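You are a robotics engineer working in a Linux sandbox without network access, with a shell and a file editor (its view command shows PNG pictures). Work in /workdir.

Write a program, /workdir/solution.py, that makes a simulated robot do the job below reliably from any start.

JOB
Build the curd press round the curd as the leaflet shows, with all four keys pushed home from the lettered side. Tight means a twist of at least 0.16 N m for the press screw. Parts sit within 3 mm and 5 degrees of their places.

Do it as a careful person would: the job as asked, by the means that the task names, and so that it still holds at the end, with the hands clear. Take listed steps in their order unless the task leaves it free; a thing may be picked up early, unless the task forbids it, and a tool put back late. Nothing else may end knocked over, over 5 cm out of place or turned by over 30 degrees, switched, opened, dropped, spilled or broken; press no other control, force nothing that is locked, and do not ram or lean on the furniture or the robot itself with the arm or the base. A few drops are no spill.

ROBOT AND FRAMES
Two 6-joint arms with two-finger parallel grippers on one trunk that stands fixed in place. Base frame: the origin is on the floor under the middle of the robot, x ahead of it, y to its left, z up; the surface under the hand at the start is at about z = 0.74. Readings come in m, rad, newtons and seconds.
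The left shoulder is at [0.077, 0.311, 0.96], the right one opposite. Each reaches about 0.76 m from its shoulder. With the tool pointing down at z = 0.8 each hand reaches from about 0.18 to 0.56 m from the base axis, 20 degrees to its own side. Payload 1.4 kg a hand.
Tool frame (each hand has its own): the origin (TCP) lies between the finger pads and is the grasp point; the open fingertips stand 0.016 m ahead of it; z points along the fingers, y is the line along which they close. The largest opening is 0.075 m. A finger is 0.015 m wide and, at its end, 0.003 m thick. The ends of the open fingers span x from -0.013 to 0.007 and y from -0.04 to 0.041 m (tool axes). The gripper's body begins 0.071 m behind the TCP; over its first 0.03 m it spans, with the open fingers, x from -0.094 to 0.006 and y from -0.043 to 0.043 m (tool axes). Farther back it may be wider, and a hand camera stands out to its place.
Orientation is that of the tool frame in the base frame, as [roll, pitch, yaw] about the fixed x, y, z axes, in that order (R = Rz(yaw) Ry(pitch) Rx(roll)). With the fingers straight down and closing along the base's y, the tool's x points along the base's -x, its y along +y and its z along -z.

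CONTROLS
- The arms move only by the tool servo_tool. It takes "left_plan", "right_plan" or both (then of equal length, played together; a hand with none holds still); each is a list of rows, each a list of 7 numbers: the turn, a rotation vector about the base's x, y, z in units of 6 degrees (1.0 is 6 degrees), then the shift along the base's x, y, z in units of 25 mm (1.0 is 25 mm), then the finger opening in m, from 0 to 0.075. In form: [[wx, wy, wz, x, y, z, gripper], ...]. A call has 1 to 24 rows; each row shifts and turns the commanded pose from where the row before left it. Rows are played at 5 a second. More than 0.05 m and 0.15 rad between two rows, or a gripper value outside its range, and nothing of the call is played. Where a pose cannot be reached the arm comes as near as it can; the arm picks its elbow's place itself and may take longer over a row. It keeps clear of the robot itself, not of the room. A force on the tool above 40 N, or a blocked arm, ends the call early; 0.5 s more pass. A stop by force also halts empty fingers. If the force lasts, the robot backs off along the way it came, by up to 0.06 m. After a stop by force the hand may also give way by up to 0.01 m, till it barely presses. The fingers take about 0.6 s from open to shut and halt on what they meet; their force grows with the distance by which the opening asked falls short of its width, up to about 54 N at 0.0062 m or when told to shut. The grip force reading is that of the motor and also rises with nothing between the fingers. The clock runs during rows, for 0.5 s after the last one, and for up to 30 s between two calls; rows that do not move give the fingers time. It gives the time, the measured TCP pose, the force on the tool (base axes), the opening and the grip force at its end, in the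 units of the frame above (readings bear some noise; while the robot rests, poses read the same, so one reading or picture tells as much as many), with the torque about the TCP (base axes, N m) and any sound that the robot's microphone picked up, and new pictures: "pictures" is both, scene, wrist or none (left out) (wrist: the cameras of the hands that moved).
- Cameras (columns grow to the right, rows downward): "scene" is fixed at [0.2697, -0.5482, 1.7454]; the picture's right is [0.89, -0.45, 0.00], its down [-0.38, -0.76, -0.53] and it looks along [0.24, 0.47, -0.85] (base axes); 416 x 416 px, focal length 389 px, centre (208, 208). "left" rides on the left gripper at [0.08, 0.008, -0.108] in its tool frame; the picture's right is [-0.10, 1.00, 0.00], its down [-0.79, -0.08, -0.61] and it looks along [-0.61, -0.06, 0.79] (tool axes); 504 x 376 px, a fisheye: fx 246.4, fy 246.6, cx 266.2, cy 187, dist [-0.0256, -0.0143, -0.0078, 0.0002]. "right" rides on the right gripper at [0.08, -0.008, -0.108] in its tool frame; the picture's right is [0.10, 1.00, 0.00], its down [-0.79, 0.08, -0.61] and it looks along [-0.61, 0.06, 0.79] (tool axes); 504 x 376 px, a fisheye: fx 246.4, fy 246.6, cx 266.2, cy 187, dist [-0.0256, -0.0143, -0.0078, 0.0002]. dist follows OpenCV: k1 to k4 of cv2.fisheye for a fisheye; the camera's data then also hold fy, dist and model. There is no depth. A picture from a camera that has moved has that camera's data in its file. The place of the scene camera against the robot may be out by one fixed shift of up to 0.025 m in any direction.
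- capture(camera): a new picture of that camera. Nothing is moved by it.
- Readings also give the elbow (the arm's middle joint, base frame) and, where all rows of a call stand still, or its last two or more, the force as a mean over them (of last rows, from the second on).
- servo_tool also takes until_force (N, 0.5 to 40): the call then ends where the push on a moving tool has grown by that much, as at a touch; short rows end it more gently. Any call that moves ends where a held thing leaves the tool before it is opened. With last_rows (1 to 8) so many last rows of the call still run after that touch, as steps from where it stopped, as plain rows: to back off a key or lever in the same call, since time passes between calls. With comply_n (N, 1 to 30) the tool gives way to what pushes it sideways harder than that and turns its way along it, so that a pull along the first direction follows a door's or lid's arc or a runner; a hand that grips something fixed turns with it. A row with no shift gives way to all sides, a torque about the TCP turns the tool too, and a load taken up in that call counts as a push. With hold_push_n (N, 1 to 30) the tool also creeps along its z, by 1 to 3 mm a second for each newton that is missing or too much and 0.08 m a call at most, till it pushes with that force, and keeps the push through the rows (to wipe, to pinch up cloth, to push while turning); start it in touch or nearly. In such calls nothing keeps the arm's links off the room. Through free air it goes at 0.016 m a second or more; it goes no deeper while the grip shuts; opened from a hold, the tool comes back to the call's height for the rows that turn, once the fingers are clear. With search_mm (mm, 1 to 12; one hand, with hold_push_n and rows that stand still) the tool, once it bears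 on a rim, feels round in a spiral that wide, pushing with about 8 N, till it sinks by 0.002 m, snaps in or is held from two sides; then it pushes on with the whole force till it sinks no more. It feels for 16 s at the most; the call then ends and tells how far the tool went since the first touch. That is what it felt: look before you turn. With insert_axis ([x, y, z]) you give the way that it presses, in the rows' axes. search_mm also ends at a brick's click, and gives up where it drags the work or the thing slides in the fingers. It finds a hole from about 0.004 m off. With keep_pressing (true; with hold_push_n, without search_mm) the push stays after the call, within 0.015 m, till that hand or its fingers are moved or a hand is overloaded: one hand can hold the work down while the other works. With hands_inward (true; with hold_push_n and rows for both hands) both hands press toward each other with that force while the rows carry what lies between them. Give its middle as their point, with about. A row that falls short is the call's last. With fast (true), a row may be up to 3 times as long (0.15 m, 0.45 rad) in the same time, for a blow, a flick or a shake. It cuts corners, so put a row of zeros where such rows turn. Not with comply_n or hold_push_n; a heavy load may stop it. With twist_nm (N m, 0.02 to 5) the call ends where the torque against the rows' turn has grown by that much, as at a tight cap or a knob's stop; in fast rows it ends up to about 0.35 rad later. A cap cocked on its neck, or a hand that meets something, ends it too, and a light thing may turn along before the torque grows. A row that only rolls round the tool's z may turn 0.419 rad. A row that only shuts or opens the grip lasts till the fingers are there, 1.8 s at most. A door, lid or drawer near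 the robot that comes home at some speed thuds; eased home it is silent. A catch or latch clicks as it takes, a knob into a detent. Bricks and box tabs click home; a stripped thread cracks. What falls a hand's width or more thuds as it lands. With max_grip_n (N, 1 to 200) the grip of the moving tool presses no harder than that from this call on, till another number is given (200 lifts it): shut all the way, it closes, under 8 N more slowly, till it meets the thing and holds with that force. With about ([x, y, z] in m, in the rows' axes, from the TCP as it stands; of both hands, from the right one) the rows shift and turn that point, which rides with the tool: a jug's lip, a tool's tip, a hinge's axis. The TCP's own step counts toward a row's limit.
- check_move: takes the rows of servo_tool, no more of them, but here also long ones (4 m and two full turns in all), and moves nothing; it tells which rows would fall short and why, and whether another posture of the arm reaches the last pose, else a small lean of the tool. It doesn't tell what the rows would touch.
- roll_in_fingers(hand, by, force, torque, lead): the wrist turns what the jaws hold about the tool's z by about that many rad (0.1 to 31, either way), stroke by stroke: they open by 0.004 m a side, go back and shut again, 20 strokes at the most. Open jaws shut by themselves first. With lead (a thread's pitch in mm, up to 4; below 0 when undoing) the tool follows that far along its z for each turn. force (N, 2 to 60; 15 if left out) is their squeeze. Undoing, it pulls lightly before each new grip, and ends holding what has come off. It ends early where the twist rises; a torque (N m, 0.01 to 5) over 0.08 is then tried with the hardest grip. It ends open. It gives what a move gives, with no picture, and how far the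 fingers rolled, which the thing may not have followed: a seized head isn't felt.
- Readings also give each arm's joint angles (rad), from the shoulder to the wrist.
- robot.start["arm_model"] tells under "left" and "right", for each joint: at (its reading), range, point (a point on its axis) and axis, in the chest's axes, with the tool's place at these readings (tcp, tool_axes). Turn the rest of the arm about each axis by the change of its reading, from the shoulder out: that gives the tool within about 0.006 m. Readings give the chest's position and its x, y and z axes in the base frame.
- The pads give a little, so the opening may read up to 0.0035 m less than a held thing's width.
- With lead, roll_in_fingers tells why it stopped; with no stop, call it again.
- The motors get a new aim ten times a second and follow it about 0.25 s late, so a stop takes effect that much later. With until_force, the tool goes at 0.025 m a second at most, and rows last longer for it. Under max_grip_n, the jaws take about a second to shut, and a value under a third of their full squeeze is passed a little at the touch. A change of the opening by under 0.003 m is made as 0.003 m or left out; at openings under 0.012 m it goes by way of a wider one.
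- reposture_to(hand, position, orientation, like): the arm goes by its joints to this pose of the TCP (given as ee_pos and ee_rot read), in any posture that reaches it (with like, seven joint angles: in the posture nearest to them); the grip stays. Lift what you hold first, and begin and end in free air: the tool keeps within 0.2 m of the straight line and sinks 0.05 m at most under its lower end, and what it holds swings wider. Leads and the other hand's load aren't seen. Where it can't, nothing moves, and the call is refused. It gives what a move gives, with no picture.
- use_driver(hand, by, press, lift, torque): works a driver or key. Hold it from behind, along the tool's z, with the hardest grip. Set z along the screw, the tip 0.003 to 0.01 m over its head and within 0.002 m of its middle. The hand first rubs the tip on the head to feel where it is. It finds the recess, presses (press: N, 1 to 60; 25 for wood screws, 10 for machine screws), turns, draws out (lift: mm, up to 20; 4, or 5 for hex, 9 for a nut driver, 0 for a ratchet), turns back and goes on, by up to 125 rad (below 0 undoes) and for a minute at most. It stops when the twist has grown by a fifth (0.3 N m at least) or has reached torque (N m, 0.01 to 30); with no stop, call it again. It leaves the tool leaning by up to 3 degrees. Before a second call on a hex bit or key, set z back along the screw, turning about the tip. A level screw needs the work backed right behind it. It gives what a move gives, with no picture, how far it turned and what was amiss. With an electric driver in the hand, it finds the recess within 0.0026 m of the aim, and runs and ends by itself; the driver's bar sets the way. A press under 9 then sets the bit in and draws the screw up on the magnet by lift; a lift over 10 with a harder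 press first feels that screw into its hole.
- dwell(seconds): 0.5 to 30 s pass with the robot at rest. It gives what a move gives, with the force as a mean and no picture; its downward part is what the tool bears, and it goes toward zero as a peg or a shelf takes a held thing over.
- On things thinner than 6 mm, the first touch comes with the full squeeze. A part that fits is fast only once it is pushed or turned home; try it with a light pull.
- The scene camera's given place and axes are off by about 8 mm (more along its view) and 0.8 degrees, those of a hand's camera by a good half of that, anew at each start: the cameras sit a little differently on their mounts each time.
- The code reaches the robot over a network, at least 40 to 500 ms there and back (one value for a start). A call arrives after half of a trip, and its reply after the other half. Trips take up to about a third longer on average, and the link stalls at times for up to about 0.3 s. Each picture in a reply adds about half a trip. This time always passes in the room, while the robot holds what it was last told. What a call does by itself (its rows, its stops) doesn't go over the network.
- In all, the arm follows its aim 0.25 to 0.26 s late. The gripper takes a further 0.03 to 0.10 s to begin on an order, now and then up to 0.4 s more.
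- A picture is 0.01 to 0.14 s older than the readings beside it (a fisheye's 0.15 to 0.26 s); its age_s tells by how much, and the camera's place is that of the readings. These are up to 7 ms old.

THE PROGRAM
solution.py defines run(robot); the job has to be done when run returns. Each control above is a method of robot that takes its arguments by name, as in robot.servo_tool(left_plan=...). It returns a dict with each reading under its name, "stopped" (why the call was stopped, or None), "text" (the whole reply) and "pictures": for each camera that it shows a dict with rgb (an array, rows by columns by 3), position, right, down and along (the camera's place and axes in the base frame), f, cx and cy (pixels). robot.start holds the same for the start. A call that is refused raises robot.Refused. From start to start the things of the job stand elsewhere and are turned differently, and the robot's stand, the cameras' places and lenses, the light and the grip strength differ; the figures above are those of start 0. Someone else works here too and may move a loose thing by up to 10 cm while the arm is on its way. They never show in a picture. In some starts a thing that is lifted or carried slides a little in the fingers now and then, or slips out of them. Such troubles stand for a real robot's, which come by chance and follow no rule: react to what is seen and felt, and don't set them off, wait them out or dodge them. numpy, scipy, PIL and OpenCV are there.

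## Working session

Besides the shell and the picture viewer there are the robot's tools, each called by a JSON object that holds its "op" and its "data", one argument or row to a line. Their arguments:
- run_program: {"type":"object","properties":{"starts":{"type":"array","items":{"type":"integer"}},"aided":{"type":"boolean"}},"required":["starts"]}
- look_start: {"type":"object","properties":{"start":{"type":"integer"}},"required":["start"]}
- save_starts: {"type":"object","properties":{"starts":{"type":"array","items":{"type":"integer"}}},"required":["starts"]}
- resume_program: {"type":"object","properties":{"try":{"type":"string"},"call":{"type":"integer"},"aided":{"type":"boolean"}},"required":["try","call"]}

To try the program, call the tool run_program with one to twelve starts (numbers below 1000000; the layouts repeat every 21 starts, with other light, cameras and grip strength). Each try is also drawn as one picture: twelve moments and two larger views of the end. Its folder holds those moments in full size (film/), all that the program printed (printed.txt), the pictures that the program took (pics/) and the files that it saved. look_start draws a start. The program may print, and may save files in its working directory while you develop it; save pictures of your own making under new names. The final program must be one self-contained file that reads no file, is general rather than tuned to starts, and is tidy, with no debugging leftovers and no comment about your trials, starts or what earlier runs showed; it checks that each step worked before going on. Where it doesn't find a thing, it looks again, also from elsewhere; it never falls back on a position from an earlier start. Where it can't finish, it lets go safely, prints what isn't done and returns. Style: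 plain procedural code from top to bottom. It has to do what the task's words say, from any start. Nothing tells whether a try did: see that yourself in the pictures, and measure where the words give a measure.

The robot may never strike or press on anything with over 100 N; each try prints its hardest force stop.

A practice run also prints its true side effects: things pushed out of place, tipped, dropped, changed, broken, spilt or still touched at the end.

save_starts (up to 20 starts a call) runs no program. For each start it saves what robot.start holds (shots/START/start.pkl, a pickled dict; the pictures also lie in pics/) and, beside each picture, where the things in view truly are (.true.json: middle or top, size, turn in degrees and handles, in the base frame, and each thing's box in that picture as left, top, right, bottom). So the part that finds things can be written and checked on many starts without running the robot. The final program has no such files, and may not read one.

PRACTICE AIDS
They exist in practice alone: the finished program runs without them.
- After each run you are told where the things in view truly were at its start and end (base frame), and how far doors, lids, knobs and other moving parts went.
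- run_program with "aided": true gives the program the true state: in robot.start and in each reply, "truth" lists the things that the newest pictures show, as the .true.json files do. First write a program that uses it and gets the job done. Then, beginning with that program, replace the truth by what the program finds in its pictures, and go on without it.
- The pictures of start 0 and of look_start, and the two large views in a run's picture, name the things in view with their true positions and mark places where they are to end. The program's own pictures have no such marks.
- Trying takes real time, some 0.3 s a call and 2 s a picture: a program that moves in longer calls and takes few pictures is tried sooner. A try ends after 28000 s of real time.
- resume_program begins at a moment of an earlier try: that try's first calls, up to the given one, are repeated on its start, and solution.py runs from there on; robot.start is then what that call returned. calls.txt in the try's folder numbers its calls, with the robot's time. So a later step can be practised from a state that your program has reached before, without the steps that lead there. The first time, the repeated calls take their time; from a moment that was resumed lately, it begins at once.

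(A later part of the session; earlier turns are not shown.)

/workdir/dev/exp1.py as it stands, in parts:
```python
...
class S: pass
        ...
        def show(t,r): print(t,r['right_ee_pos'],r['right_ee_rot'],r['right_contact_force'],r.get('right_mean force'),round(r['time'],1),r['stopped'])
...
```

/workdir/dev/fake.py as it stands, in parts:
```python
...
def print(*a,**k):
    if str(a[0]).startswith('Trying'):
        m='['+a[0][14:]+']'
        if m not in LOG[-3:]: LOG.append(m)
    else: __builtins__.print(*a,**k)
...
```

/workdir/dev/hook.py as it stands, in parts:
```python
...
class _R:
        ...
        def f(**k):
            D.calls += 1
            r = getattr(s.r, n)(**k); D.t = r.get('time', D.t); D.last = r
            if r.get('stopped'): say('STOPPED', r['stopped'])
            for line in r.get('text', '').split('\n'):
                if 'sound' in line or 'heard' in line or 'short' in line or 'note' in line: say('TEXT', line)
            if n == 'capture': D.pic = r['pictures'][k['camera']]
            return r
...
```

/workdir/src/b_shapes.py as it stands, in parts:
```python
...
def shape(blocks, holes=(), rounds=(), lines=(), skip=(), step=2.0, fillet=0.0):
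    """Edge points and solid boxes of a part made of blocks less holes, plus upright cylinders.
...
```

```bash
cd /workdir && for s in 6 7; do echo "--- $s"; cut -c1-180 runs/014_start$s/log.txt | grep -v "move [lr] at\|CHECK\|^  File\|^    [a-z~^]\|Traceback" | awk '$1>=36' | grep -v "look\|in hand" | head -90; done
```

```text
--- 6
  36   93.2 fits True foot [ 3.5  0.8 -0.1] rot [ 0.   0.1 -0.5]
  36   93.2 ===== 10 upright
  36   93.2 plan upright right -0.26 direct pt [  0.   0. 100.] lean 24 skew 0 seat [519.87 -35.85 752.69]
  45  110.0 fingers r 0.0 -> 25.2 F 56.5 moved [0.4 0.1 0.1]
  47  111.8 plan upright right -0.18 direct pt [-0.22  0.07 98.83] lean 24 skew 0 seat [519.86 -35.82 752.62]
  56  132.0 bear 1 foot [ 2.1  2.5 33. ] rot [ 6.8 -6.8  0.2] toe [ 2.3  2.6 29.9] F [-0.  0. -1.]
  57  134.5 bear 1 foot [-1.1 -1.6 30.2] rot [ 6.3 -6.7  0.3] toe [-0.9 -1.5 27.2] F [-2.5 -2.5 -1.3]
  58  138.0 bear 2 foot [-1.6 -1.7 16.2] rot [-0.3  0.7  0.4]  F [ 0.   0.  -2.5]
  59  140.1 bear 1 foot [-1.1 -1.4  0.6] rot [-0.1  0.4 -0. ]  F [0. 0. 0.]
  60  141.9 bear 1 foot [-1.9 -0.7 -1.2] rot [-0.3  0.4  0.3]  F [-0.  0. -3.]
  61  143.5 bear 1 foot [-0.8 -1.   0.6] rot [-0.3  0.3  0.2]  F [0. 0. 0.]
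  63  143.5 fits True foot [1.5 0.6 0.8] rot [ 0.2 -0.7  0.6]
  64  147.2 fingers r 35.0 -> 35.3 F 0.1 moved [ 0.3 -0.3 -0. ]
  67  149.4 fits True foot [ 1.3  0.4 -0.1] rot [-0.1 -0.5  0.5]
  67  149.4 ===== 11 upright
  67  149.4 plan upright right -0.41 direct pt [  0.   0. 100.] lean 38 skew 0 seat [327.09  17.2  753.26]
  76  171.2 fingers r 0.0 -> 25.2 F 57.3 moved [-1.   0.4  0.1]
  78  173.1 plan upright right -0.21 direct pt [-0.71 -0.17 99.73] lean 38 skew 0 seat [327.07  17.35 753.32]
  87  194.1 bear 1 foot [ 1.8  2.9 33. ] rot [ 7.  -6.9  0.4] toe [ 2.1  3.  29.9] F [ 0. -0. -1.]
  88  195.7 TEXT right hand out of reach, approached as far as the arm can: row 4 (row 4: the arm would meet the robot's body; short by 0.003 m and 0.017 rad)
  88  195.7 bear 1 foot [ 1.2  3.  32.6] rot [ 7.2 -6.8  0.4] toe [ 1.4  3.1 29.4] F [-2.5 -2.5 -1.3]
  89  199.2 bear 2 foot [ 1.9 -0.8 19.8] rot [-0.2  0.5 -0.5]  F [ 0.  -0.  -2.5]
  90  201.2 bear 1 foot [ 3.7 -0.9  8.1] rot [-0.5 -0.9 -0.1]  F [0. 0. 0.]
  91  203.2 bear 1 foot [ 3.7 -0.9  8. ] rot [-0.5 -0.9 -0.1]  F [0. 0. 0.]
  92  206.9 bear 5 foot [ 3.7 -0.6  0.7] rot [-0.1 -0.6 -0.4]  F [ 0. -0. -2.]
  93  208.7 bear 1 foot [ 3.3 -0.8  0.2] rot [-0.2 -0.5 -0.3]  F [ 0. -0. -3.]
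  94  210.4 bear 1 foot [ 4.5 -1.3  1.5] rot [-0.4 -0.7 -0.5]  F [0. 0. 0.]
  96  210.4 fits False foot [ 3.6 -0.7  1.3] rot [-0.7 -1.3 -0.1]
  97  215.1 PRINT Trying again: the upright did not go home
  97  215.1 plan upright right -0.13 direct pt [-0.43 -0.11 98.23] lean 51 skew 0 seat [327.63  17.16 753.42]
 113  245.4 bear 1 foot [ 2.3  2.4 32.9] rot [ 7.1 -6.8  0. ] toe [ 2.5  2.6 29.8] F [ 0. -0. -1.]
 114  246.9 TEXT right hand out of reach, approached as far as the arm can: row 3 (row 3: the arm would meet the robot's body; short by 0.003 m and 0.017 rad)
 114  246.9 bear 1 foot [ 1.1  2.3 32.3] rot [ 7.1 -6.7  0. ] toe [ 1.3  2.5 29.2] F [-2.5 -2.5 -1.3]
 115  250.3 bear 2 foot [ 0.9 -0.3 20.7] rot [-0.2  0.9 -0.9]  F [ 0.  -0.  -2.5]
 116  252.4 bear 1 foot [ 3.4 -0.4  6.6] rot [-0.5 -0.8 -0.2]  F [0. 0. 0.]
 117  254.4 bear 1 foot [ 3.5 -0.4  6.4] rot [-0.5 -0.8 -0.1]  F [0. 0. 0.]
 118  258.1 bear 5 foot [2.7 1.3 0.6] rot [ 0.  -0.3 -0.6]  F [ 0. -0. -2.]
 119  259.9 bear 1 foot [ 2.3  1.4 -0.1] rot [ 0.1 -0.2 -0.6]  F [ 0. -0. -3.]
 120  261.6 bear 1 foot [3.5 1.2 1.7] rot [-0.3 -0.4 -0.7]  F [0. 0. 0.]
 122  261.6 fits True foot [-0.5  0.6  0.8] rot [-0.4  0.7 -0.5]
 123  265.6 fingers r 35.0 -> 35.3 F 0.3 moved [3.9 4.5 3.9]
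 126  267.9 fits True foot [ 0.  -0.3  1.2] rot [-1.9 -0.6 -0.3]
 126  267.9 ===== 12 long key
 126  267.9 plan long key right -0.69 staging pt [  0. -11.   2.] lean 6 skew 0 seat [ 495.13 -126.92  765.98]
 136  291.9 fingers r 0.0 -> 15.1 F 57.1 moved [ 0.4 -1.3  0.1]
 138  293.7 plan long key right -0.5 staging pt [  0.19 -15.29   5.24] lean 7 skew 0 seat [ 495.02 -126.93  766.  ]
 146  313.9 bear 1 foot [ -0.8 -51.8   0.8] rot [-0.2  0.3  0.3]  F [0. 0. 0.]
 147  315.9 bear 1 foot [ -1.2 -32.4   0.4] rot [-0.2  0.1  0.3]  F [0. 0. 0.]
 148  317.9 bear 1 foot [ -0.9 -18.3  -0.3] rot [-0.5  0.6 -0.4]  F [0. 0. 0.]
 149  320.0 bear 1 foot [ -1.  -17.5  -2.9] rot [-2.2  1.5 -1.1]  F [0. 0. 0.]
 150  323.6 bear 5 foot [-1.4 -2.2  0.6] rot [ 1.1 -0.3  0.4]  F [-0.  2. -0.]
 151  327.3 bear 5 foot [-1.4  8.6  2. ] rot [ 1.6 -0.   0.5]  F [-0.  2. -0.]
 152  328.9 bear 1 foot [-0.1  7.   1.3] rot [ 1.5 -0.   0.2]  F [0. 0. 0.]
 154  328.9 fits True foot [-0.5  7.9 -0.8] rot [ 0.7 -0.1  0.6]
 155  332.7 fingers r 25.0 -> 24.9 F 0.0 moved [-0.3 -0.   0.1]
 158  334.9 fits True foot [0.5 6.1 0.4] rot [1.2 0.5 0.6]
 158  334.9 plan long key right -0.33 direct pt [  0. -15.   2.] lean 37 skew 0 seat [501.08 -96.96 765.62]
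 165  348.5 fingers r 0.0 -> 15.1 F 57.0 moved [ 0.5 -0.7  0.2]
 169  356.3 bear 1 foot [  2.3 -22.2  -3.2] rot [-1.7 -0.2 -0.4]  F [0. 0. 0.]
 170  360.0 bear 5 foot [  1.3 -10.9   1.3] rot [ 0.3 -0.7  0.1]  F [-0.  2. -0.]
 171  363.6 bear 5 foot [1.1 2.2 2.4] rot [ 0.7 -0.4  0.1]  F [-0.  2. -0.]
 172  365.5 bear 1 foot [ 0.4 12.4  6. ] rot [ 1.8 -2.1  1.4]  F [-0.  8. -0.]
 173  367.1 bear 1 foot [2.6 8.6 3.1] rot [ 1.3 -2.   1. ]  F [0. 0. 0.]
 175  367.1 fits False foot [2.  6.4 1.4] rot [ 0.8 -1.6  0.2]
 176  371.4 PRINT Trying again: the long key did not go home
 176  371.4 plan long key right -0.08 direct pt [ -0.47 -15.46   1.68] lean 43 skew 0 seat [502.02 -96.39 765.59]
 179  385.3 PRINT Trying again: the left arm is held up
 179  385.3 plan long key right -0.08 direct pt [ -0.47 -15.46   1.68] lean 41 skew 0 seat [502.02 -96.39 765.59]
 203  427.2 bear 1 foot [  3.9 -87.9   2.6] rot [ 0.  -0.4 -0.3]  F [0. 0. 0.]
 204  428.9 bear 1 foot [  3.9 -89.8   3.1] rot [ 0.  -0.4 -0.3]  F [0. 0. 0.]
 206  428.9 fits False foot [  3.9 -89.    4. ] rot [-0.2 -0.9 -0.2]
 207  433.6 PRINT Trying again: the long key did not go home
 207  433.6 PRINT The press is not finished: the long key could not be put in its place
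 209  444.1 STOPPED stopped in row 20 (right hand): the held thing left the tool; the commanded pose is now the measured one
 209  444.1 TEXT heard: thud
         ~~~~^^^^^^^
         ~~~~~~~^^^^^^^^^^^^^^^^^
<run_path>.Trouble: the right arm was stopped: stopped in row 20 (right hand): the held thing left the tool; the commanded pose is now the measured one
--- 7
  37   89.4 fits True foot [ 3.2 -0.3 -0.2] rot [ 0.1 -0.   0.4]
  37   89.4 ===== 10 upright
  37   89.4 plan upright right -0.22 direct pt [  0.   0. 100.] lean 24 skew 0 seat [519.97 -25.52 752.86]
  43   99.5 fingers r 0.0 -> 25.4 F 57.4 moved [-0.2 -0.  -0.3]
  45  101.2 plan upright right -0.18 direct pt [-0.51  0.04 99.97] lean 24 skew 0 seat [520.03 -25.47 752.84]
  60  129.9 bear 1 foot [ 0.1  1.  28.5] rot [ 6.5 -6.4  0.5] toe [ 0.4  1.  25.5] F [-0.  0. -1.]
  61  132.1 bear 1 foot [-1.1  0.3 26.3] rot [ 6.6 -6.9  0.6] toe [-0.8  0.4 23.2] F [-2.5 -2.5 -1.3]
  62  135.3 bear 2 foot [-0.6  0.  15.4] rot [0.2 0.6 0.2]  F [-0.   0.  -2.5]
  63  137.2 bear 1 foot [ 1.  -0.   0.4] rot [ 0.2  0.  -0.1]  F [0. 0. 0.]
  64  138.8 bear 1 foot [-0.3  0.1 -0.6] rot [0.1 0.1 0.1]  F [-0.  0. -3.]
  65  140.2 bear 1 foot [ 1.9 -0.6  1.6] rot [ 0.3 -0.1 -0.2]  F [0. 0. 0.]
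  67  140.2 fits True foot [1.9 0.1 0.9] rot [ 0.5 -0.3  0.5]
  68  143.4 fingers r 35.0 -> 35.3 F 0.0 moved [-0.5  0.5 -0.3]
  71  145.4 fits True foot [1.3 0.3 0.7] rot [-0.   0.3  0.9]
  71  145.4 ===== 11 upright
  71  145.4 plan upright right -0.43 direct pt [  0.   0. 100.] lean 42 skew 0 seat [325.32  25.03 753.16]
  78  161.5 fingers r 0.0 -> 25.1 F 58.3 moved [ 0.1 -1.1  0.1]
  80  163.1 plan upright right -0.12 direct pt [-0.51  0.05 99.09] lean 42 skew 0 seat [325.29  25.09 753.21]
  94  188.3 bear 1 foot [ 0.4 -0.1 29.5] rot [ 6.5 -6.2  0. ] toe [ 0.6  0.1 26.6] F [-0.  0. -1.]
  95  190.6 bear 1 foot [-2.6 -0.9 25.5] rot [ 6.8 -6.2  0.1] toe [-2.4 -0.8 22.6] F [-2.5 -2.5 -1.3]
  96  193.8 bear 2 foot [-1.1 -1.2 14.4] rot [-0.   0.5 -0.1]  F [-0.   0.  -2.5]
  97  195.8 bear 1 foot [-0.5 -0.6  0.4] rot [-0.1  0.2  0.1]  F [0. 0. 0.]
  98  197.4 bear 1 foot [-1.5 -0.9 -1. ] rot [-0.1  0.3  0.1]  F [-0.  0. -3.]
  99  198.9 bear 1 foot [-1.4  0.5  0.3] rot [0.3 0.1 0.2]  F [0. 0. 0.]
 101  198.9 fits True foot [ 0.9 -0.8  0.8] rot [ 0.2 -0.3  0.3]
 102  202.0 fingers r 35.0 -> 35.3 F 0.1 moved [-0.2 -0.2  0.4]
 105  204.0 fits True foot [ 0.5 -0.1  0.2] rot [ 0.2 -0.3  0.5]
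 105  204.0 ===== 12 long key
 105  204.0 plan long key right -0.7 staging pt [  0. -11.   2.] lean 7 skew 0 seat [ 493.62 -118.55  765.9 ]
 112  221.1 fingers r 0.0 -> 14.9 F 58.5 moved [ 0.3 -0.1 -0.2]
 114  222.8 plan long key right -0.5 staging pt [ -0.03 -14.1    4.72] lean 6 skew 0 seat [ 493.58 -118.53  765.87]
 116  232.3 TEXT left hand out of reach, approached as far as the arm can: row 10 (row 10: the arm would meet the other arm; short by 0.008 m and 0.017 rad)
 116  232.3 PRINT Trying again: the left arm is held up
 116  232.3 plan long key right -0.5 staging pt [ -0.03 -14.1    4.72] lean 4 skew 0 seat [ 493.58 -118.53  765.87]
 117  235.9 TEXT left hand out of reach, approached as far as the arm can: row 11 (row 11: joint 4 at its end (1 is at the shoulder); short by 0.021 m and 0.052 rad)
 117  235.9 PRINT Trying again: the left arm is held up
 117  235.9 plan long key right -0.5 staging pt [ -0.03 -14.1    4.72] lean 4 skew 0 seat [ 493.58 -118.53  765.87]
 125  247.8 bear 1 foot [  0.1 -52.7  -0.6] rot [-0.  -0.   0.1]  F [0. 0. 0.]
 126  249.6 bear 1 foot [ -0.5 -42.2  -0.2] rot [-0.1  0.   0.1]  F [0. 0. 0.]
 127  251.4 bear 1 foot [  0.2 -22.6  -0.2] rot [0.1 0.  0.1]  F [0. 0. 0.]
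 128  253.3 bear 1 foot [ -0.1 -18.7  -3.7] rot [-2.   1.5 -0.6]  F [0. 0. 0.]
 129  255.1 bear 1 foot [  0.3 -15.6  -3.3] rot [-0.9  0.6 -0.4]  F [0. 0. 0.]
 130  256.9 bear 1 foot [-0.4 -9.  -2.9] rot [-0.3  0.   0.1]  F [0. 0. 0.]
 131  258.8 bear 1 foot [-0.1 -3.5 -3.2] rot [-0.3 -0.1  0.1]  F [0. 0. 0.]
 132  260.6 bear 1 foot [ 0.1 -3.3 -3.1] rot [-0.3 -0.1  0.1]  F [0. 0. 0.]
 133  264.0 bear 5 foot [-0.6  6.7 -0.7] rot [ 1.2 -0.5  0.6]  F [0. 2. 0.]
 134  265.5 bear 1 foot [ 0.2  5.4 -1.4] rot [ 0.9 -0.6  0.6]  F [0. 0. 0.]
 136  265.5 fits True foot [0.4 4.6 1.3] rot [ 2.3 -0.6  0.6]
 137  268.8 fingers r 25.0 -> 25.1 F 0.0 moved [-0.  -0.5 -0.5]
 140  270.8 fits True foot [0.4 4.1 1.2] rot [ 2.6 -0.4  0.8]
 140  270.8 plan long key right -0.37 direct pt [  0. -15.   2.] lean 39 skew 0 seat [501.31 -89.87 765.78]
 149  285.9 fingers r 0.0 -> 15.2 F 58.2 moved [-1.9  0.4 -0.3]
 152  291.3 bear 1 foot [  1.2 -22.1  -7.4] rot [-2.6 -0.  -0.4]  F [0. 0. 0.]
 153  294.8 bear 5 foot [ -1.  -11.6  -1.8] rot [ 0.1 -0.5  0.2]  F [0. 2. 0.]
 154  298.2 bear 5 foot [-1.2  3.3 -1.1] rot [ 0.2 -0.5  0.3]  F [0. 2. 0.]
 155  299.9 bear 1 foot [-2.8 13.1  2.4] rot [ 1.  -1.9  1.7]  F [0. 8. 0.]
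 156  301.3 bear 1 foot [-2.5 11.4 -1.2] rot [ 0.6 -2.   1.6]  F [0. 0. 0.]
 158  301.3 fits True foot [-0.8  7.7 -1. ] rot [-0.1 -1.9  0.9]
 159  304.4 fingers r 25.0 -> 25.1 F 0.1 moved [0.  0.3 0.3]
 162  306.4 fits True foot [ 0.1  6.1 -0.4] rot [ 1.1 -1.6  0.6]
 162  306.4 ===== 13 long key
 162  306.4 plan long key right -0.66 staging pt [  0. -11.   2.] lean 6 skew 0 seat [301.19 -67.01 766.25]
 169  320.2 fingers r 0.0 -> 15.2 F 58.2 moved [0.5 0.4 0. ]
 171  321.9 plan long key right -0.5 staging pt [ -0.02 -14.21   3.69] lean 7 skew 0 seat [300.94 -67.02 766.33]
 173  328.4 TEXT left hand out of reach, approached as far as the arm can: row 1 (row 1: joint 4 at its end (1 is at the shoulder); short by 0.034 m and 0.07 rad)
 173  328.4 PRINT Trying again: the left arm is held up
 173  328.4 plan long key right -0.5 staging pt [ -0.02 -14.21   3.69] lean 5 skew 0 seat [300.94 -67.02 766.33]
 175  332.0 TEXT left hand out of reach, approached as far as the arm can: row 1 (row 1: joint 4 at its end (1 is at the shoulder); short by 0.042 m and 0.07 rad)
 175  332.0 PRINT Trying again: the left arm is held up
 175  332.0 plan long key right -0.5 staging pt [ -0.02 -14.21   3.69] lean 5 skew 0 seat [300.94 -67.02 766.33]
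 177  335.5 TEXT left hand out of reach, approached as far as the arm can: row 1 (row 1: joint 4 at its end (1 is at the shoulder); short by 0.042 m and 0.07 rad)
 177  335.5 PRINT Trying again: the left arm is held up
 177  335.5 plan long key right -0.5 staging pt [ -0.02 -14.21   3.69] lean 5 skew 0 seat [300.94 -67.02 766.33]
 179  339.9 TEXT left hand out of reach, approached as far as the arm can: row 1 (row 1: joint 4 at its end (1 is at the shoulder); short by 0.039 m and 0.087 rad)
 179  339.9 PRINT Trying again: the left arm is held up
 179  339.9 PRINT The press is not finished: the long key could not be put in its place
 180  340.8 TEXT left hand out of reach, approached as far as the arm can: row 1 (row 1: joint 4 at its end (1 is at the shoulder); short by 0.045 m and 0.052 rad)
         ~~~~^^^^^^^
         ~~~~~~~^^^^^^^^^^^^^^^^^
<run_path>.Trouble: the left arm is held up
```

```bash
cd /workdir && ls runs/014_start7 | head -40; ls runs/014_start7/pics | head -8; sed -n 148,160p runs/014_start7/calls.txt | cut -c1-300; cat runs/014_start7/pics/$(ls runs/014_start7/pics | grep json | sed -n 20p); cat dev/exp4.py
```

```text
calls.txt
ck_0014.pkl
ck_0023.pkl
ck_0037.pkl
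ck_0045.pkl
ck_0071.pkl
ck_0080.pkl
ck_0105.pkl
ck_0114.pkl
ck_0116.pkl
ck_0117.pkl
ck_0149.pkl
ck_0162.pkl
ck_0171.pkl
ck_0173.pkl
ck_0175.pkl
ck_0177.pkl
film
film.png
log.txt
pics
printed.txt
solution.py
v
000_left.json
000_left.png
000_right.json
000_right.png
000_scene.json
000_scene.png
002_left.json
002_left.png
148 284.9 s servo_tool
149 285.9 s servo_tool
150 287.3 s capture
151 288.4 s capture
152 291.3 s servo_tool
153 294.8 s servo_tool
154 298.2 s servo_tool
155 299.9 s servo_tool
156 301.3 s servo_tool
157 301.4 s capture
158 302.5 s capture
159 304.4 s servo_tool
160 306.4 s servo_tool
{"position": [0.5492, 0.1723, 0.889], "right": [0.9192, 0.3908, -0.0488], "down": [0.0602, -0.0168, 0.998], "along": [0.3892, -0.9203, -0.039], "f": 246.4, "cx": 266.2, "cy": 187.0, "fy": 246.6, "dist": [-0.0256, -0.0143, -0.0078, 0.0002], "model": "fisheye", "age_s": 0.188}import pickle,os
def run(robot):
    begin(robot);arm=job.arms[0];out=[];s=int(os.getcwd().split('start')[-1])
    home=posture(arm,frame([.42,.02,.88],aim(-15,5)))
    send(arm,list(np.linspace(arm.command,home,20)[1:]))
    C=[chain(1,home)[2]]
    def go(steps,tag,**o):
        steps=np.array(steps,float)
        r=robot.servo_tool(left_plan=[[*map(float,x/ROW_UNITS),.075] for x in steps],**o);take_readings(r)
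        for x in steps: C[0]=nudged(C[0],x)
        out.append((tag,steps,C[0],chain(1,arm.q)[2],r))
    z=np.zeros(6);E=np.eye(6)*1e-3
    away=gap(chain(1,home)[2],chain(1,home+np.array([.02,-.04,.05,-.04,.02,.02]))[2])
    def loop(d,tag,n=1,still=1): go([away,z]+[(d-away)/n]*n+[z]*still,tag)
    if s==0:
        for k in range(12): loop(z,'same')
        for k in range(20): loop(E[3]*.15,'x')
        for k in range(20): loop(E[5]*.15,'z')
    if s==1:
        for k in range(10): loop(z,'same5',5)
        for k in range(10): loop(z,'still5',1,5)
        for k in range(20): loop(E[4]*.15,'y',3)
    if s==2:
        for k in range(20): loop(E[1]*.5,'ry',3)
        for k in range(12): go([away,z],'out'); go([-away,z],'back')
    pickle.dump(out,open('moves.pkl','wb'))
```

```bash
cd /workdir && cut -c1-220 runs/014_start7/log.txt | awk '$1>=136 && $1<=162' ; python3 - <<'E'
import cv2,numpy as np,glob
fs=sorted(glob.glob('/workdir/runs/014_start7/v/*.jpg'))
fs=[f for f in fs if int(f.split('/')[-1][:4]) in (135,136,157,158)]
ims=[cv2.imread(f) for f in fs]
cv2.imwrite('/workdir/tmp/a.png',np.vstack([np.hstack(ims[:2]),np.hstack(ims[2:])]))
print(fs)
E
```

```text
 136  265.5 look l base 0.75/816/2 d0.2,0.1 | uprigh 0.57/265/5 d0.4,0.1 | uprigh! 0.40/253/2 d0.0,0.0 | long k! 0.00/0/0 d0.0,0.0
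 136  265.5 fits True foot [0.4 4.6 1.3] rot [ 2.3 -0.6  0.6]
 137  268.8 fingers r 25.0 -> 25.1 F 0.0 moved [-0.  -0.5 -0.5]
 138  270.8 move r at [ 492. -133.  817.] len 45 err [ 0.9 -0.6 -3. ] w 25.1
 139  270.8 look r base 0.82/986/15 d1.7,0.4 | uprigh 0.99/39/1 d0.3,0.0 | uprigh 0.76/77/0 d0.1,0.1 | long k 0.79/242/1 d0.8,0.5
 140  270.8 look l base 0.75/824/2 d0.1,0.1 | uprigh 0.51/266/2 d0.2,0.1 | uprigh! 0.40/255/2 d0.0,0.0 | long k! 0.39/59/1 d0.0,0.0
 140  270.8 fits True foot [0.4 4.1 1.2] rot [ 2.6 -0.4  0.8]
 140  270.8 plan long key right -0.37 direct pt [  0. -15.   2.] lean 39 skew 0 seat [501.31 -89.87 765.78]
 141  275.8 move r at [ 484. -163.  808.] len 32 err [-0.1  0.3  0.6] w 25.1
 142  275.8 look r long k 0.74/174/3 d1.9,0.1
 143  278.2 move r at [ 486. -147.  787.] len 26 err [-1.6 -0.1  0.4] w 25.1
 144  278.2 look r long k 0.72/188/5 d1.4,0.3
 145  280.6 move r at [ 489. -136.  772.] len 19 err [-2.   0.2 -0.2] w 25.1
 146  282.0 move r at [ 492. -136.  773.] len 2 err [ 0.9 -0.5  0. ] w 25.1
 147  283.4 move r at [ 492. -135.  773.] len 1 err [1.7 1.3 0.8] w 25.1
 148  284.9 move r at [ 493. -137.  773.] len 2 err [ 2.2 -0.8  0.8] w 25.1
 149  285.9 fingers r 0.0 -> 15.2 F 58.2 moved [-1.9  0.4 -0.3]
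 149  285.9 CHECKPOINT put
 150  285.9 look r base 0.81/933/21 d1.5,0.4 | uprigh 0.73/55/0 d0.1,0.1 | uprigh 0.84/131/1 d0.2,0.1 | long k 0.80/67/14 d7.2,7.2
 150  285.9    in hand [-9.9  0.  24. ] [-0.1  7.3  0.1]
 151  285.9 look l base 0.76/818/2 d0.9,0.1 | uprigh 0.52/263/2 d0.4,0.0 | uprigh! 0.39/255/2 d0.0,0.0 | long k! 0.15/23/0 d0.0,0.0
 152  291.3 bear 1 foot [  1.2 -22.1  -7.4] rot [-2.6 -0.  -0.4]  F [0. 0. 0.]
 153  294.8 bear 5 foot [ -1.  -11.6  -1.8] rot [ 0.1 -0.5  0.2]  F [0. 2. 0.]
 154  298.2 bear 5 foot [-1.2  3.3 -1.1] rot [ 0.2 -0.5  0.3]  F [0. 2. 0.]
 155  299.9 bear 1 foot [-2.8 13.1  2.4] rot [ 1.  -1.9  1.7]  F [0. 8. 0.]
 156  301.3 bear 1 foot [-2.5 11.4 -1.2] rot [ 0.6 -2.   1.6]  F [0. 0. 0.]
 157  301.3 look r base 0.77/1112/25 d2.6,0.7 | uprigh 0.78/67/0 d0.2,0.0 | uprigh 0.89/133/0 d0.1,0.1 | long k 0.92/43/1 d0.4,0.6
 157  301.3    in hand [-10.2   0.   23.3] [-0.1  7.9  0.1]
 158  301.3 look l base! 0.73/867/58 d0.0,0.0 | uprigh 0.50/263/23 d2.7,0.3 | uprigh! 0.39/257/1 d0.0,0.0 | long k! 0.00/0/0 d0.0,0.0
 158  301.3 fits True foot [-0.8  7.7 -1. ] rot [-0.1 -1.9  0.9]
 159  304.4 fingers r 25.0 -> 25.1 F 0.1 moved [0.  0.3 0.3]
 160  306.4 move r at [ 491. -133.  807.] len 45 err [ 1.   0.9 -0.4] w 25.1
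 161  306.4 look r base 0.84/1233/7 d1.4,0.3 | uprigh 0.76/98/2 d0.4,0.0 | uprigh 0.85/221/1 d0.1,0.2 | long k 0.76/111/8 d2.3,1.3
 162  306.4 look l base 0.74/867/33 d2.0,0.5 | uprigh 0.51/262/2 d0.3,0.1 | uprigh! 0.39/258/2 d0.0,0.0 | long k! 0.38/6/2 d0.0,0.0
 162  306.4 fits True foot [ 0.1  6.1 -0.4] rot [ 1.1 -1.6  0.6]
 162  306.4 ===== 13 long key
 162  306.4 CHECKPOINT install
 162  306.4 plan long key right -0.66 staging pt [  0. -11.   2.] lean 6 skew 0 seat [301.19 -67.01 766.25]
['/workdir/runs/014_start7/v/0135r.jpg', '/workdir/runs/014_start7/v/0136l.jpg', '/workdir/runs/014_start7/v/0157r.jpg', '/workdir/runs/014_start7/v/0158l.jpg']
```

View /workdir/tmp/a.png

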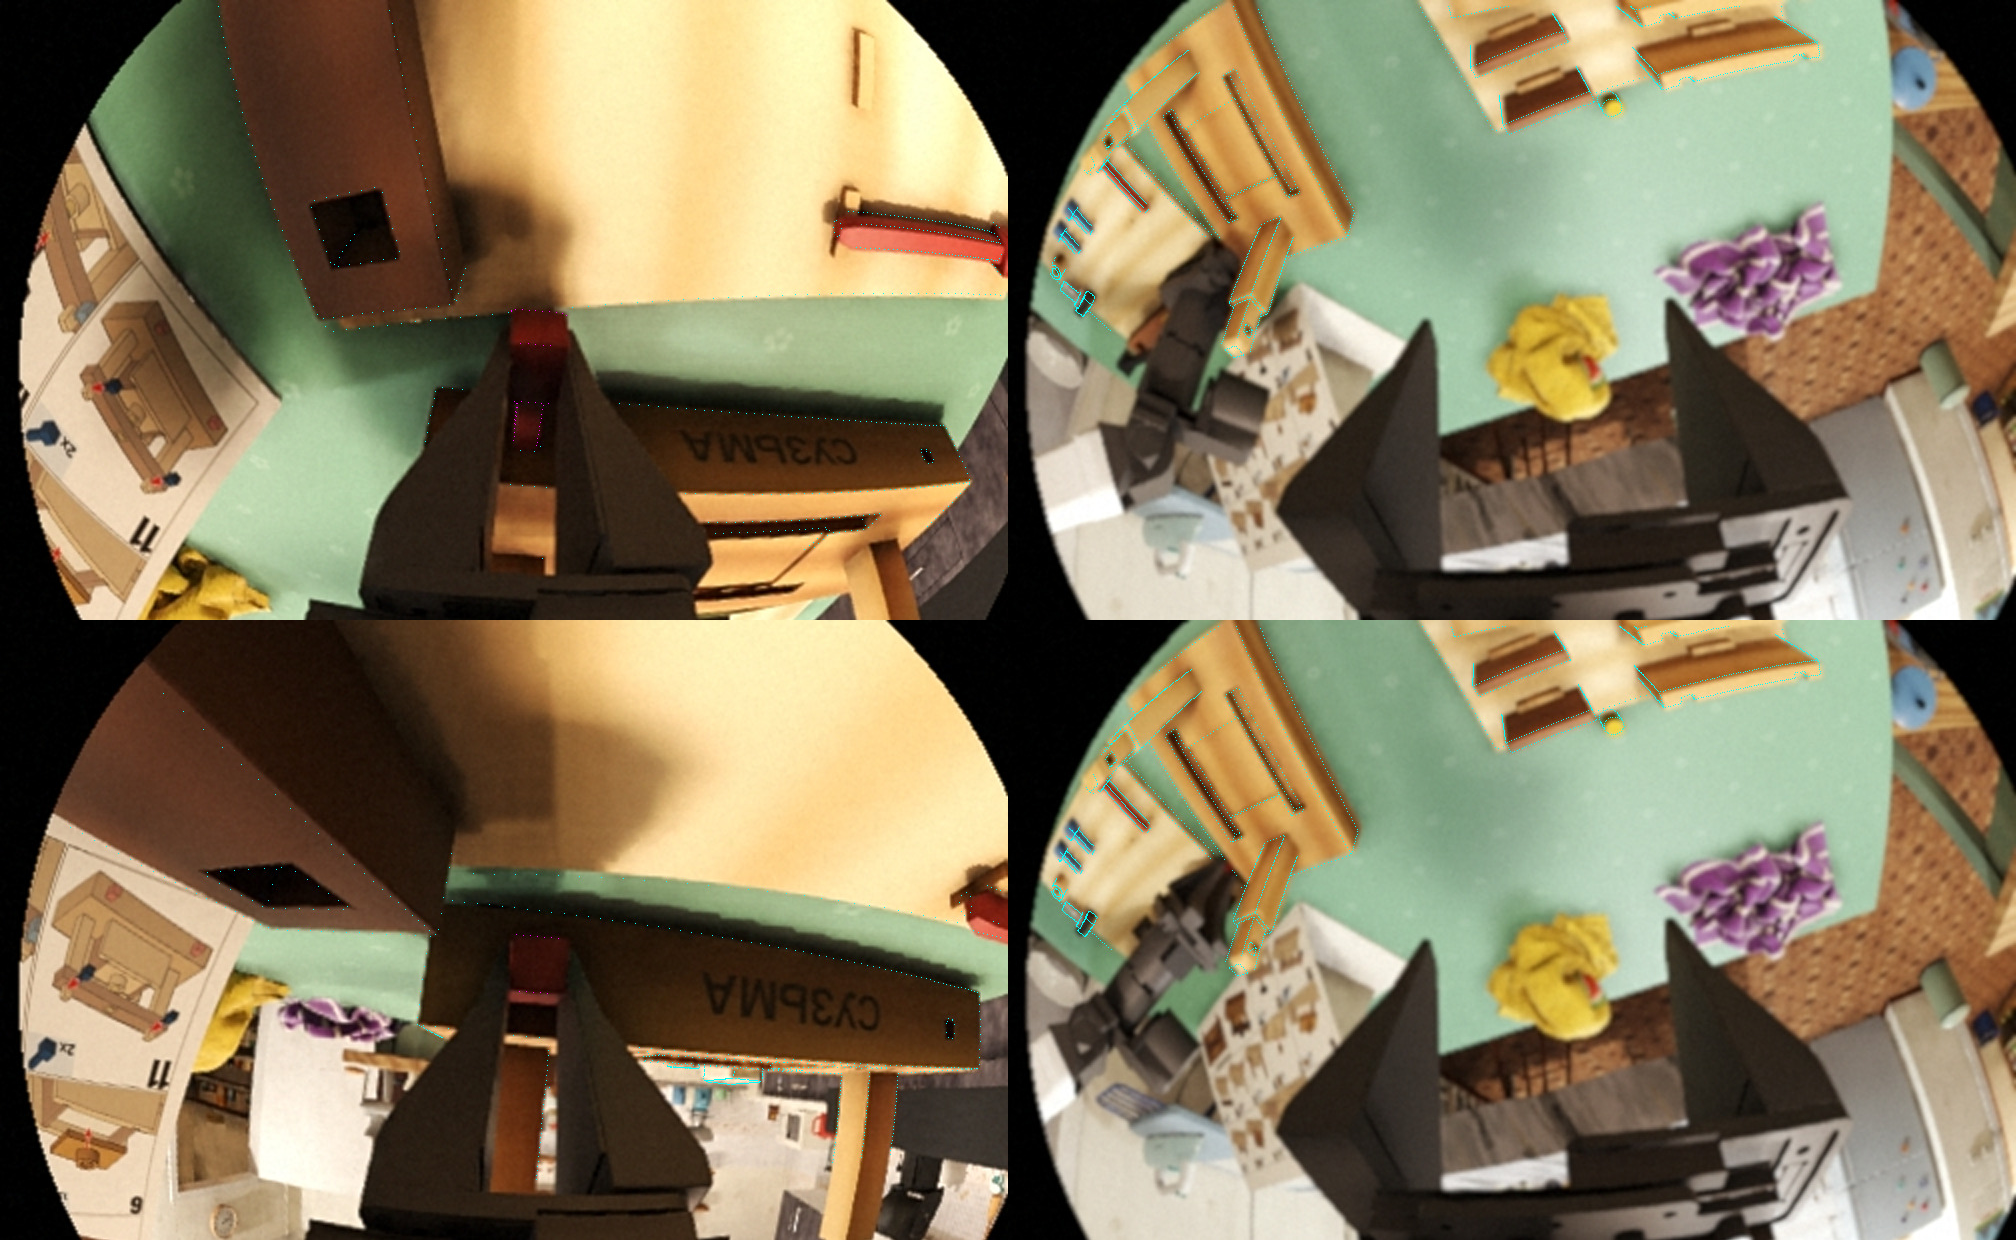

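```bash
cd /workdir && cut -c1-200 runs/014_start5/log.txt | awk '$1>=202 && $1<=229' | grep -v CHECK; cat > dev/show.py <<'E'
import cv2,numpy as np,glob,sys
# show.py run cols crop(x0,y0,x1,y1|-) calls...
run,cols,crop=sys.argv[1],int(sys.argv[2]),sys.argv[3]
ims=[]
for c in sys.argv[4:]:
    r=run
    if ':' in c: r,c=c.split(':')
    f=glob.glob(f'/workdir/runs/{r}/v/{int(c):04d}?.jpg')[0];im=cv2.imread(f)
    if crop!='-':
        x0,y0,x1,y1=map(int,crop.split(','));im=im[y0:y1,x0:x1]
    im=im.copy();cv2.putText(im,f[-9:-4],(5,20),0,.7,(0,0,255),2);ims.append(im)
while len(ims)%cols: ims.append(ims[0]*0)
S=np.vstack([np.hstack(ims[i:i+cols]) for i in range(0,len(ims),cols)])
if S.shape[1]>1500: S=cv2.resize(S,None,fx=1500/S.shape[1],fy=1500/S.shape[1],interpolation=cv2.INTER_AREA)
cv2.imwrite('/workdir/tmp/a.png',S)
E
python3 dev/show.py 014_start5 2 150,100,900,620 217 218 227 228
```

```text
 202  339.4 look r long k 0.83/272/6 d2.9,1.2
 202  339.4    in hand [-13.6   0.1  15.1] [-0.3 -1.1 -0.3]
 202  339.4 plan long key right -0.5 staging pt [ -0.02 -14.01   3.88] lean 7 skew 0 seat [301.58 -89.56 767.  ]
 203  344.4 move l at [ 290.  451. 1001.] len 495 err [-0.4  0.7  0.8] w 75.1
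 204  348.8 move r at [ 281. -174.  782.] len 96 err [1.  0.6 1.3] w 15.2
 205  352.8 move l at [341.  87. 829.] len 405 err [-1.7  0.5 -1.7] w 75.1
 206  352.8 look r base 0.48/126/18 d13.0,1.9 | long k! 0.21/64/1 d0.0,0.0 | uprigh! 0.00/0/0 d0.0,0.0 | uprigh! 0.00/0/0 d0.0,0.0 | long k 0.87/263/1 d0.5,0.3
 206  352.8    in hand [-14.1   0.1  15.4] [-0.4 -1.5 -0.2]
 207  352.8 look l base 0.84/1145/16 d2.6,0.5 | long k! 0.00/0/0 d0.0,0.0 | uprigh! 0.30/12/0 d0.0,0.0 | uprigh 0.78/723/7 d0.4,0.4 | long k 0.65/129/4 d4.0,1.4
 208  355.6 move r at [ 282. -173.  783.] len 2 err [-0.8 -1.  -0.7] w 15.2
 209  357.0 move r at [ 281. -171.  783.] len 2 err [-0.9  1.  -0.6] w 15.2
 210  358.4 move r at [ 283. -172.  785.] len 1 err [ 1.1 -0.1  1. ] w 15.2
 211  359.9 move r at [ 282. -172.  783.] len 2 err [-0.3  0.3 -0.7] w 15.2
 212  359.9 look r base 0.77/164/4 d1.3,0.2 | long k! 0.13/63/1 d0.0,0.0 | uprigh! 0.00/0/0 d0.0,0.0 | uprigh! 0.00/0/0 d0.0,0.0 | long k 0.86/261/2 d2.6,1.7
 212  359.9    in hand [-14.4   0.1  16. ] [ 0.1  1.  -0.2]
 213  359.9 look l base 0.84/1119/6 d0.6,0.1 | long k! 0.00/0/0 d0.0,0.0 | uprigh! 0.29/12/0 d0.0,0.0 | uprigh 0.79/724/4 d0.2,0.2 | long k 0.79/106/2 d0.7,0.5
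 214  362.8 move r at [ 284. -175.  784.] len 5 err [1.3 0.5 1.2] w 15.2
 215  364.3 move r at [ 282. -177.  782.] len 2 err [-0.1 -1.3 -0.4] w 15.2
 216  365.7 move r at [ 282. -176.  782.] len 1 err [0.1 0.1 0. ] w 15.2
 217  365.7 look r base 0.76/152/4 d1.1,0.2 | long k! 0.14/64/2 d0.0,0.0 | uprigh! 0.00/0/0 d0.0,0.0 | uprigh! 0.00/0/0 d0.0,0.0 | long k 0.86/260/0 d0.1,0.3
 217  365.7    in hand [-14.6   0.1  16.5] [ 0.3  1.1 -0.2]
 218  365.7 look l base 0.84/1112/4 d0.5,0.1 | long k! 0.00/0/0 d0.0,0.0 | uprigh! 0.13/11/0 d0.0,0.0 | uprigh 0.78/724/3 d0.2,0.1 | long k 0.74/110/1 d0.3,0.4
 219  369.3 bear 1 foot [ -1.1 -53.4  -0.7] rot [-0.   0.  -0.2]  F [0. 0. 0.]
 220  371.2 bear 1 foot [ -0.4 -44.    0.3] rot [ 0.1  0.  -0.2]  F [0. 0. 0.]
 221  373.0 bear 1 foot [ -4.  -40.4  -6.7] rot [-3.2  0.8 -0.7]  F [0. 0. 0.]
 222  374.8 bear 1 foot [ -2.5 -41.4  -4. ] rot [-2.5  0.2 -0.2]  F [0. 0. 0.]
 223  378.2 bear 5 foot [ -3.6 -39.8  -4.4] rot [-1.4  0.4 -0. ]  F [0. 2. 0.]
 224  381.7 bear 5 foot [ -4.4 -33.8  -2. ] rot [-0.6  0.6  0.1]  F [0. 4. 0.]
 225  385.2 bear 5 foot [ -4.5 -32.   -2.1] rot [-1.5  0.6  0.1]  F [0. 4. 0.]
 226  386.6 bear 1 foot [ -5.  -34.9  -4. ] rot [-2.2  0.6  0.2]  F [0. 0. 0.]
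 227  386.6 look r base 0.65/171/19 d1.6,0.5 | long k! 0.28/76/2 d0.0,0.0 | uprigh! 0.00/0/0 d0.0,0.0 | uprigh! 0.00/0/0 d0.0,0.0 | long k 0.85/225/1 d0.6,1.1
 227  386.6    in hand [-14.4   0.1  16.4] [ 0.6  1.9 -0. ]
 228  386.6 look l base! 0.83/1147/153 d0.0,0.0 | long k! 0.00/0/0 d0.0,0.0 | uprigh! 0.07/11/0 d0.0,0.0 | uprigh! 0.76/729/110 d0.0,0.0 | long k 0.72/76/3 d1.3,0.5
 228  386.6 fits False foot [ -4.2 -38.2  -6. ] rot [-3.2  0.4  0.1]
 229  389.7 move r at [ 283. -178.  783.] len 28 err [0.7 0.8 1.1] w 15.2
 229  389.7 PRINT Trying again: the long key did not go home
 229  389.7 plan long key right -0.5 staging pt [  0.1  -14.86   3.95] lean 6 skew 0 seat [300.49 -99.41 766.55]
```

View /workdir/tmp/a.png

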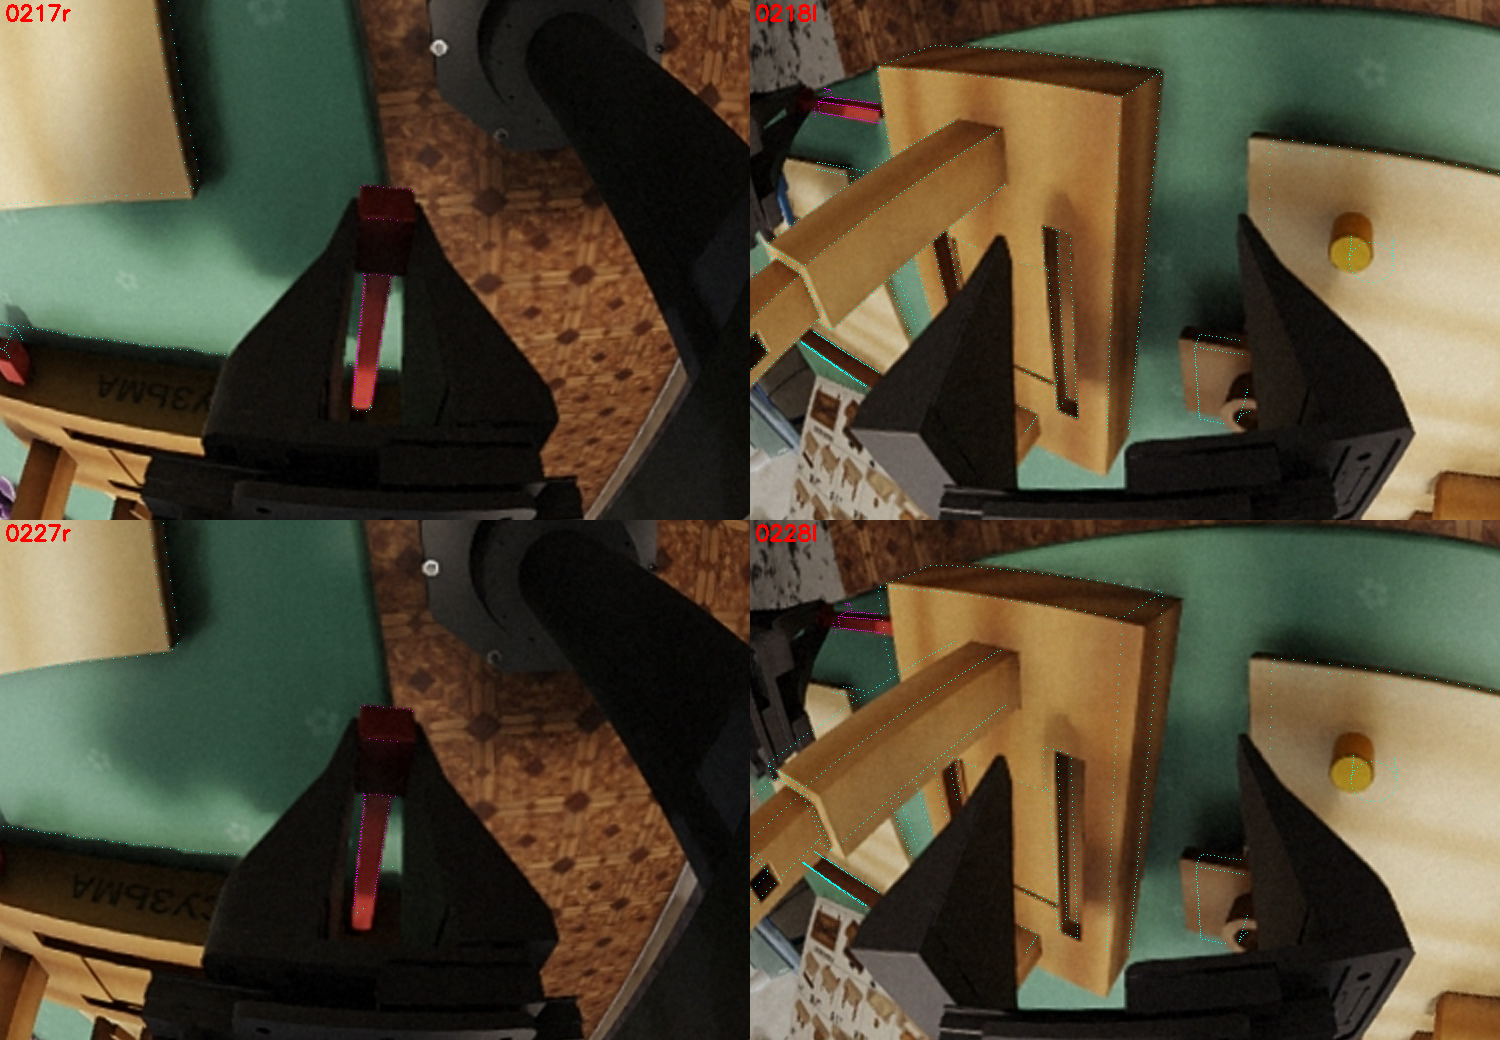

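```bash
cd /workdir && ls runs/014_start7/film; python3 - <<'E'
import cv2,numpy as np
def g(f,box,s=4):
    im=cv2.imread(f)[box[1]:box[3],box[0]:box[2]].astype(np.float32)/255
    return cv2.resize((im**0.5*255).astype(np.uint8),None,fx=s,fy=s,interpolation=cv2.INTER_CUBIC)
P='/workdir/runs/014_start%d/pics/%03d_right.png'
ims=[g(P%(7,161),(170,110,350,270)),g(P%(7,157),(170,110,350,270)),g(P%(5,193),(170,110,350,270)),g(P%(5,189),(170,110,350,270))]
cv2.imwrite('/workdir/tmp/a.png',np.vstack([np.hstack(ims[:2]),np.hstack(ims[2:])]))
E
```

```text
00_0s.png
01_16s.png
02_60s.png
03_78s.png
04_96s.png
05_120s.png
06_154s.png
07_183s.png
08_215s.png
09_253s.png
10_298s.png
11_341s.png[ WARN:0@0.011] global loadsave.cpp:275 findDecoder imread_('/workdir/runs/014_start7/pics/161_right.png'): can't open/read file: check file path/integrity
Traceback (most recent call last):
  File "<stdin>", line 6, in <module>
  File "<stdin>", line 3, in g
TypeError: 'NoneType' object is not subscriptable
```

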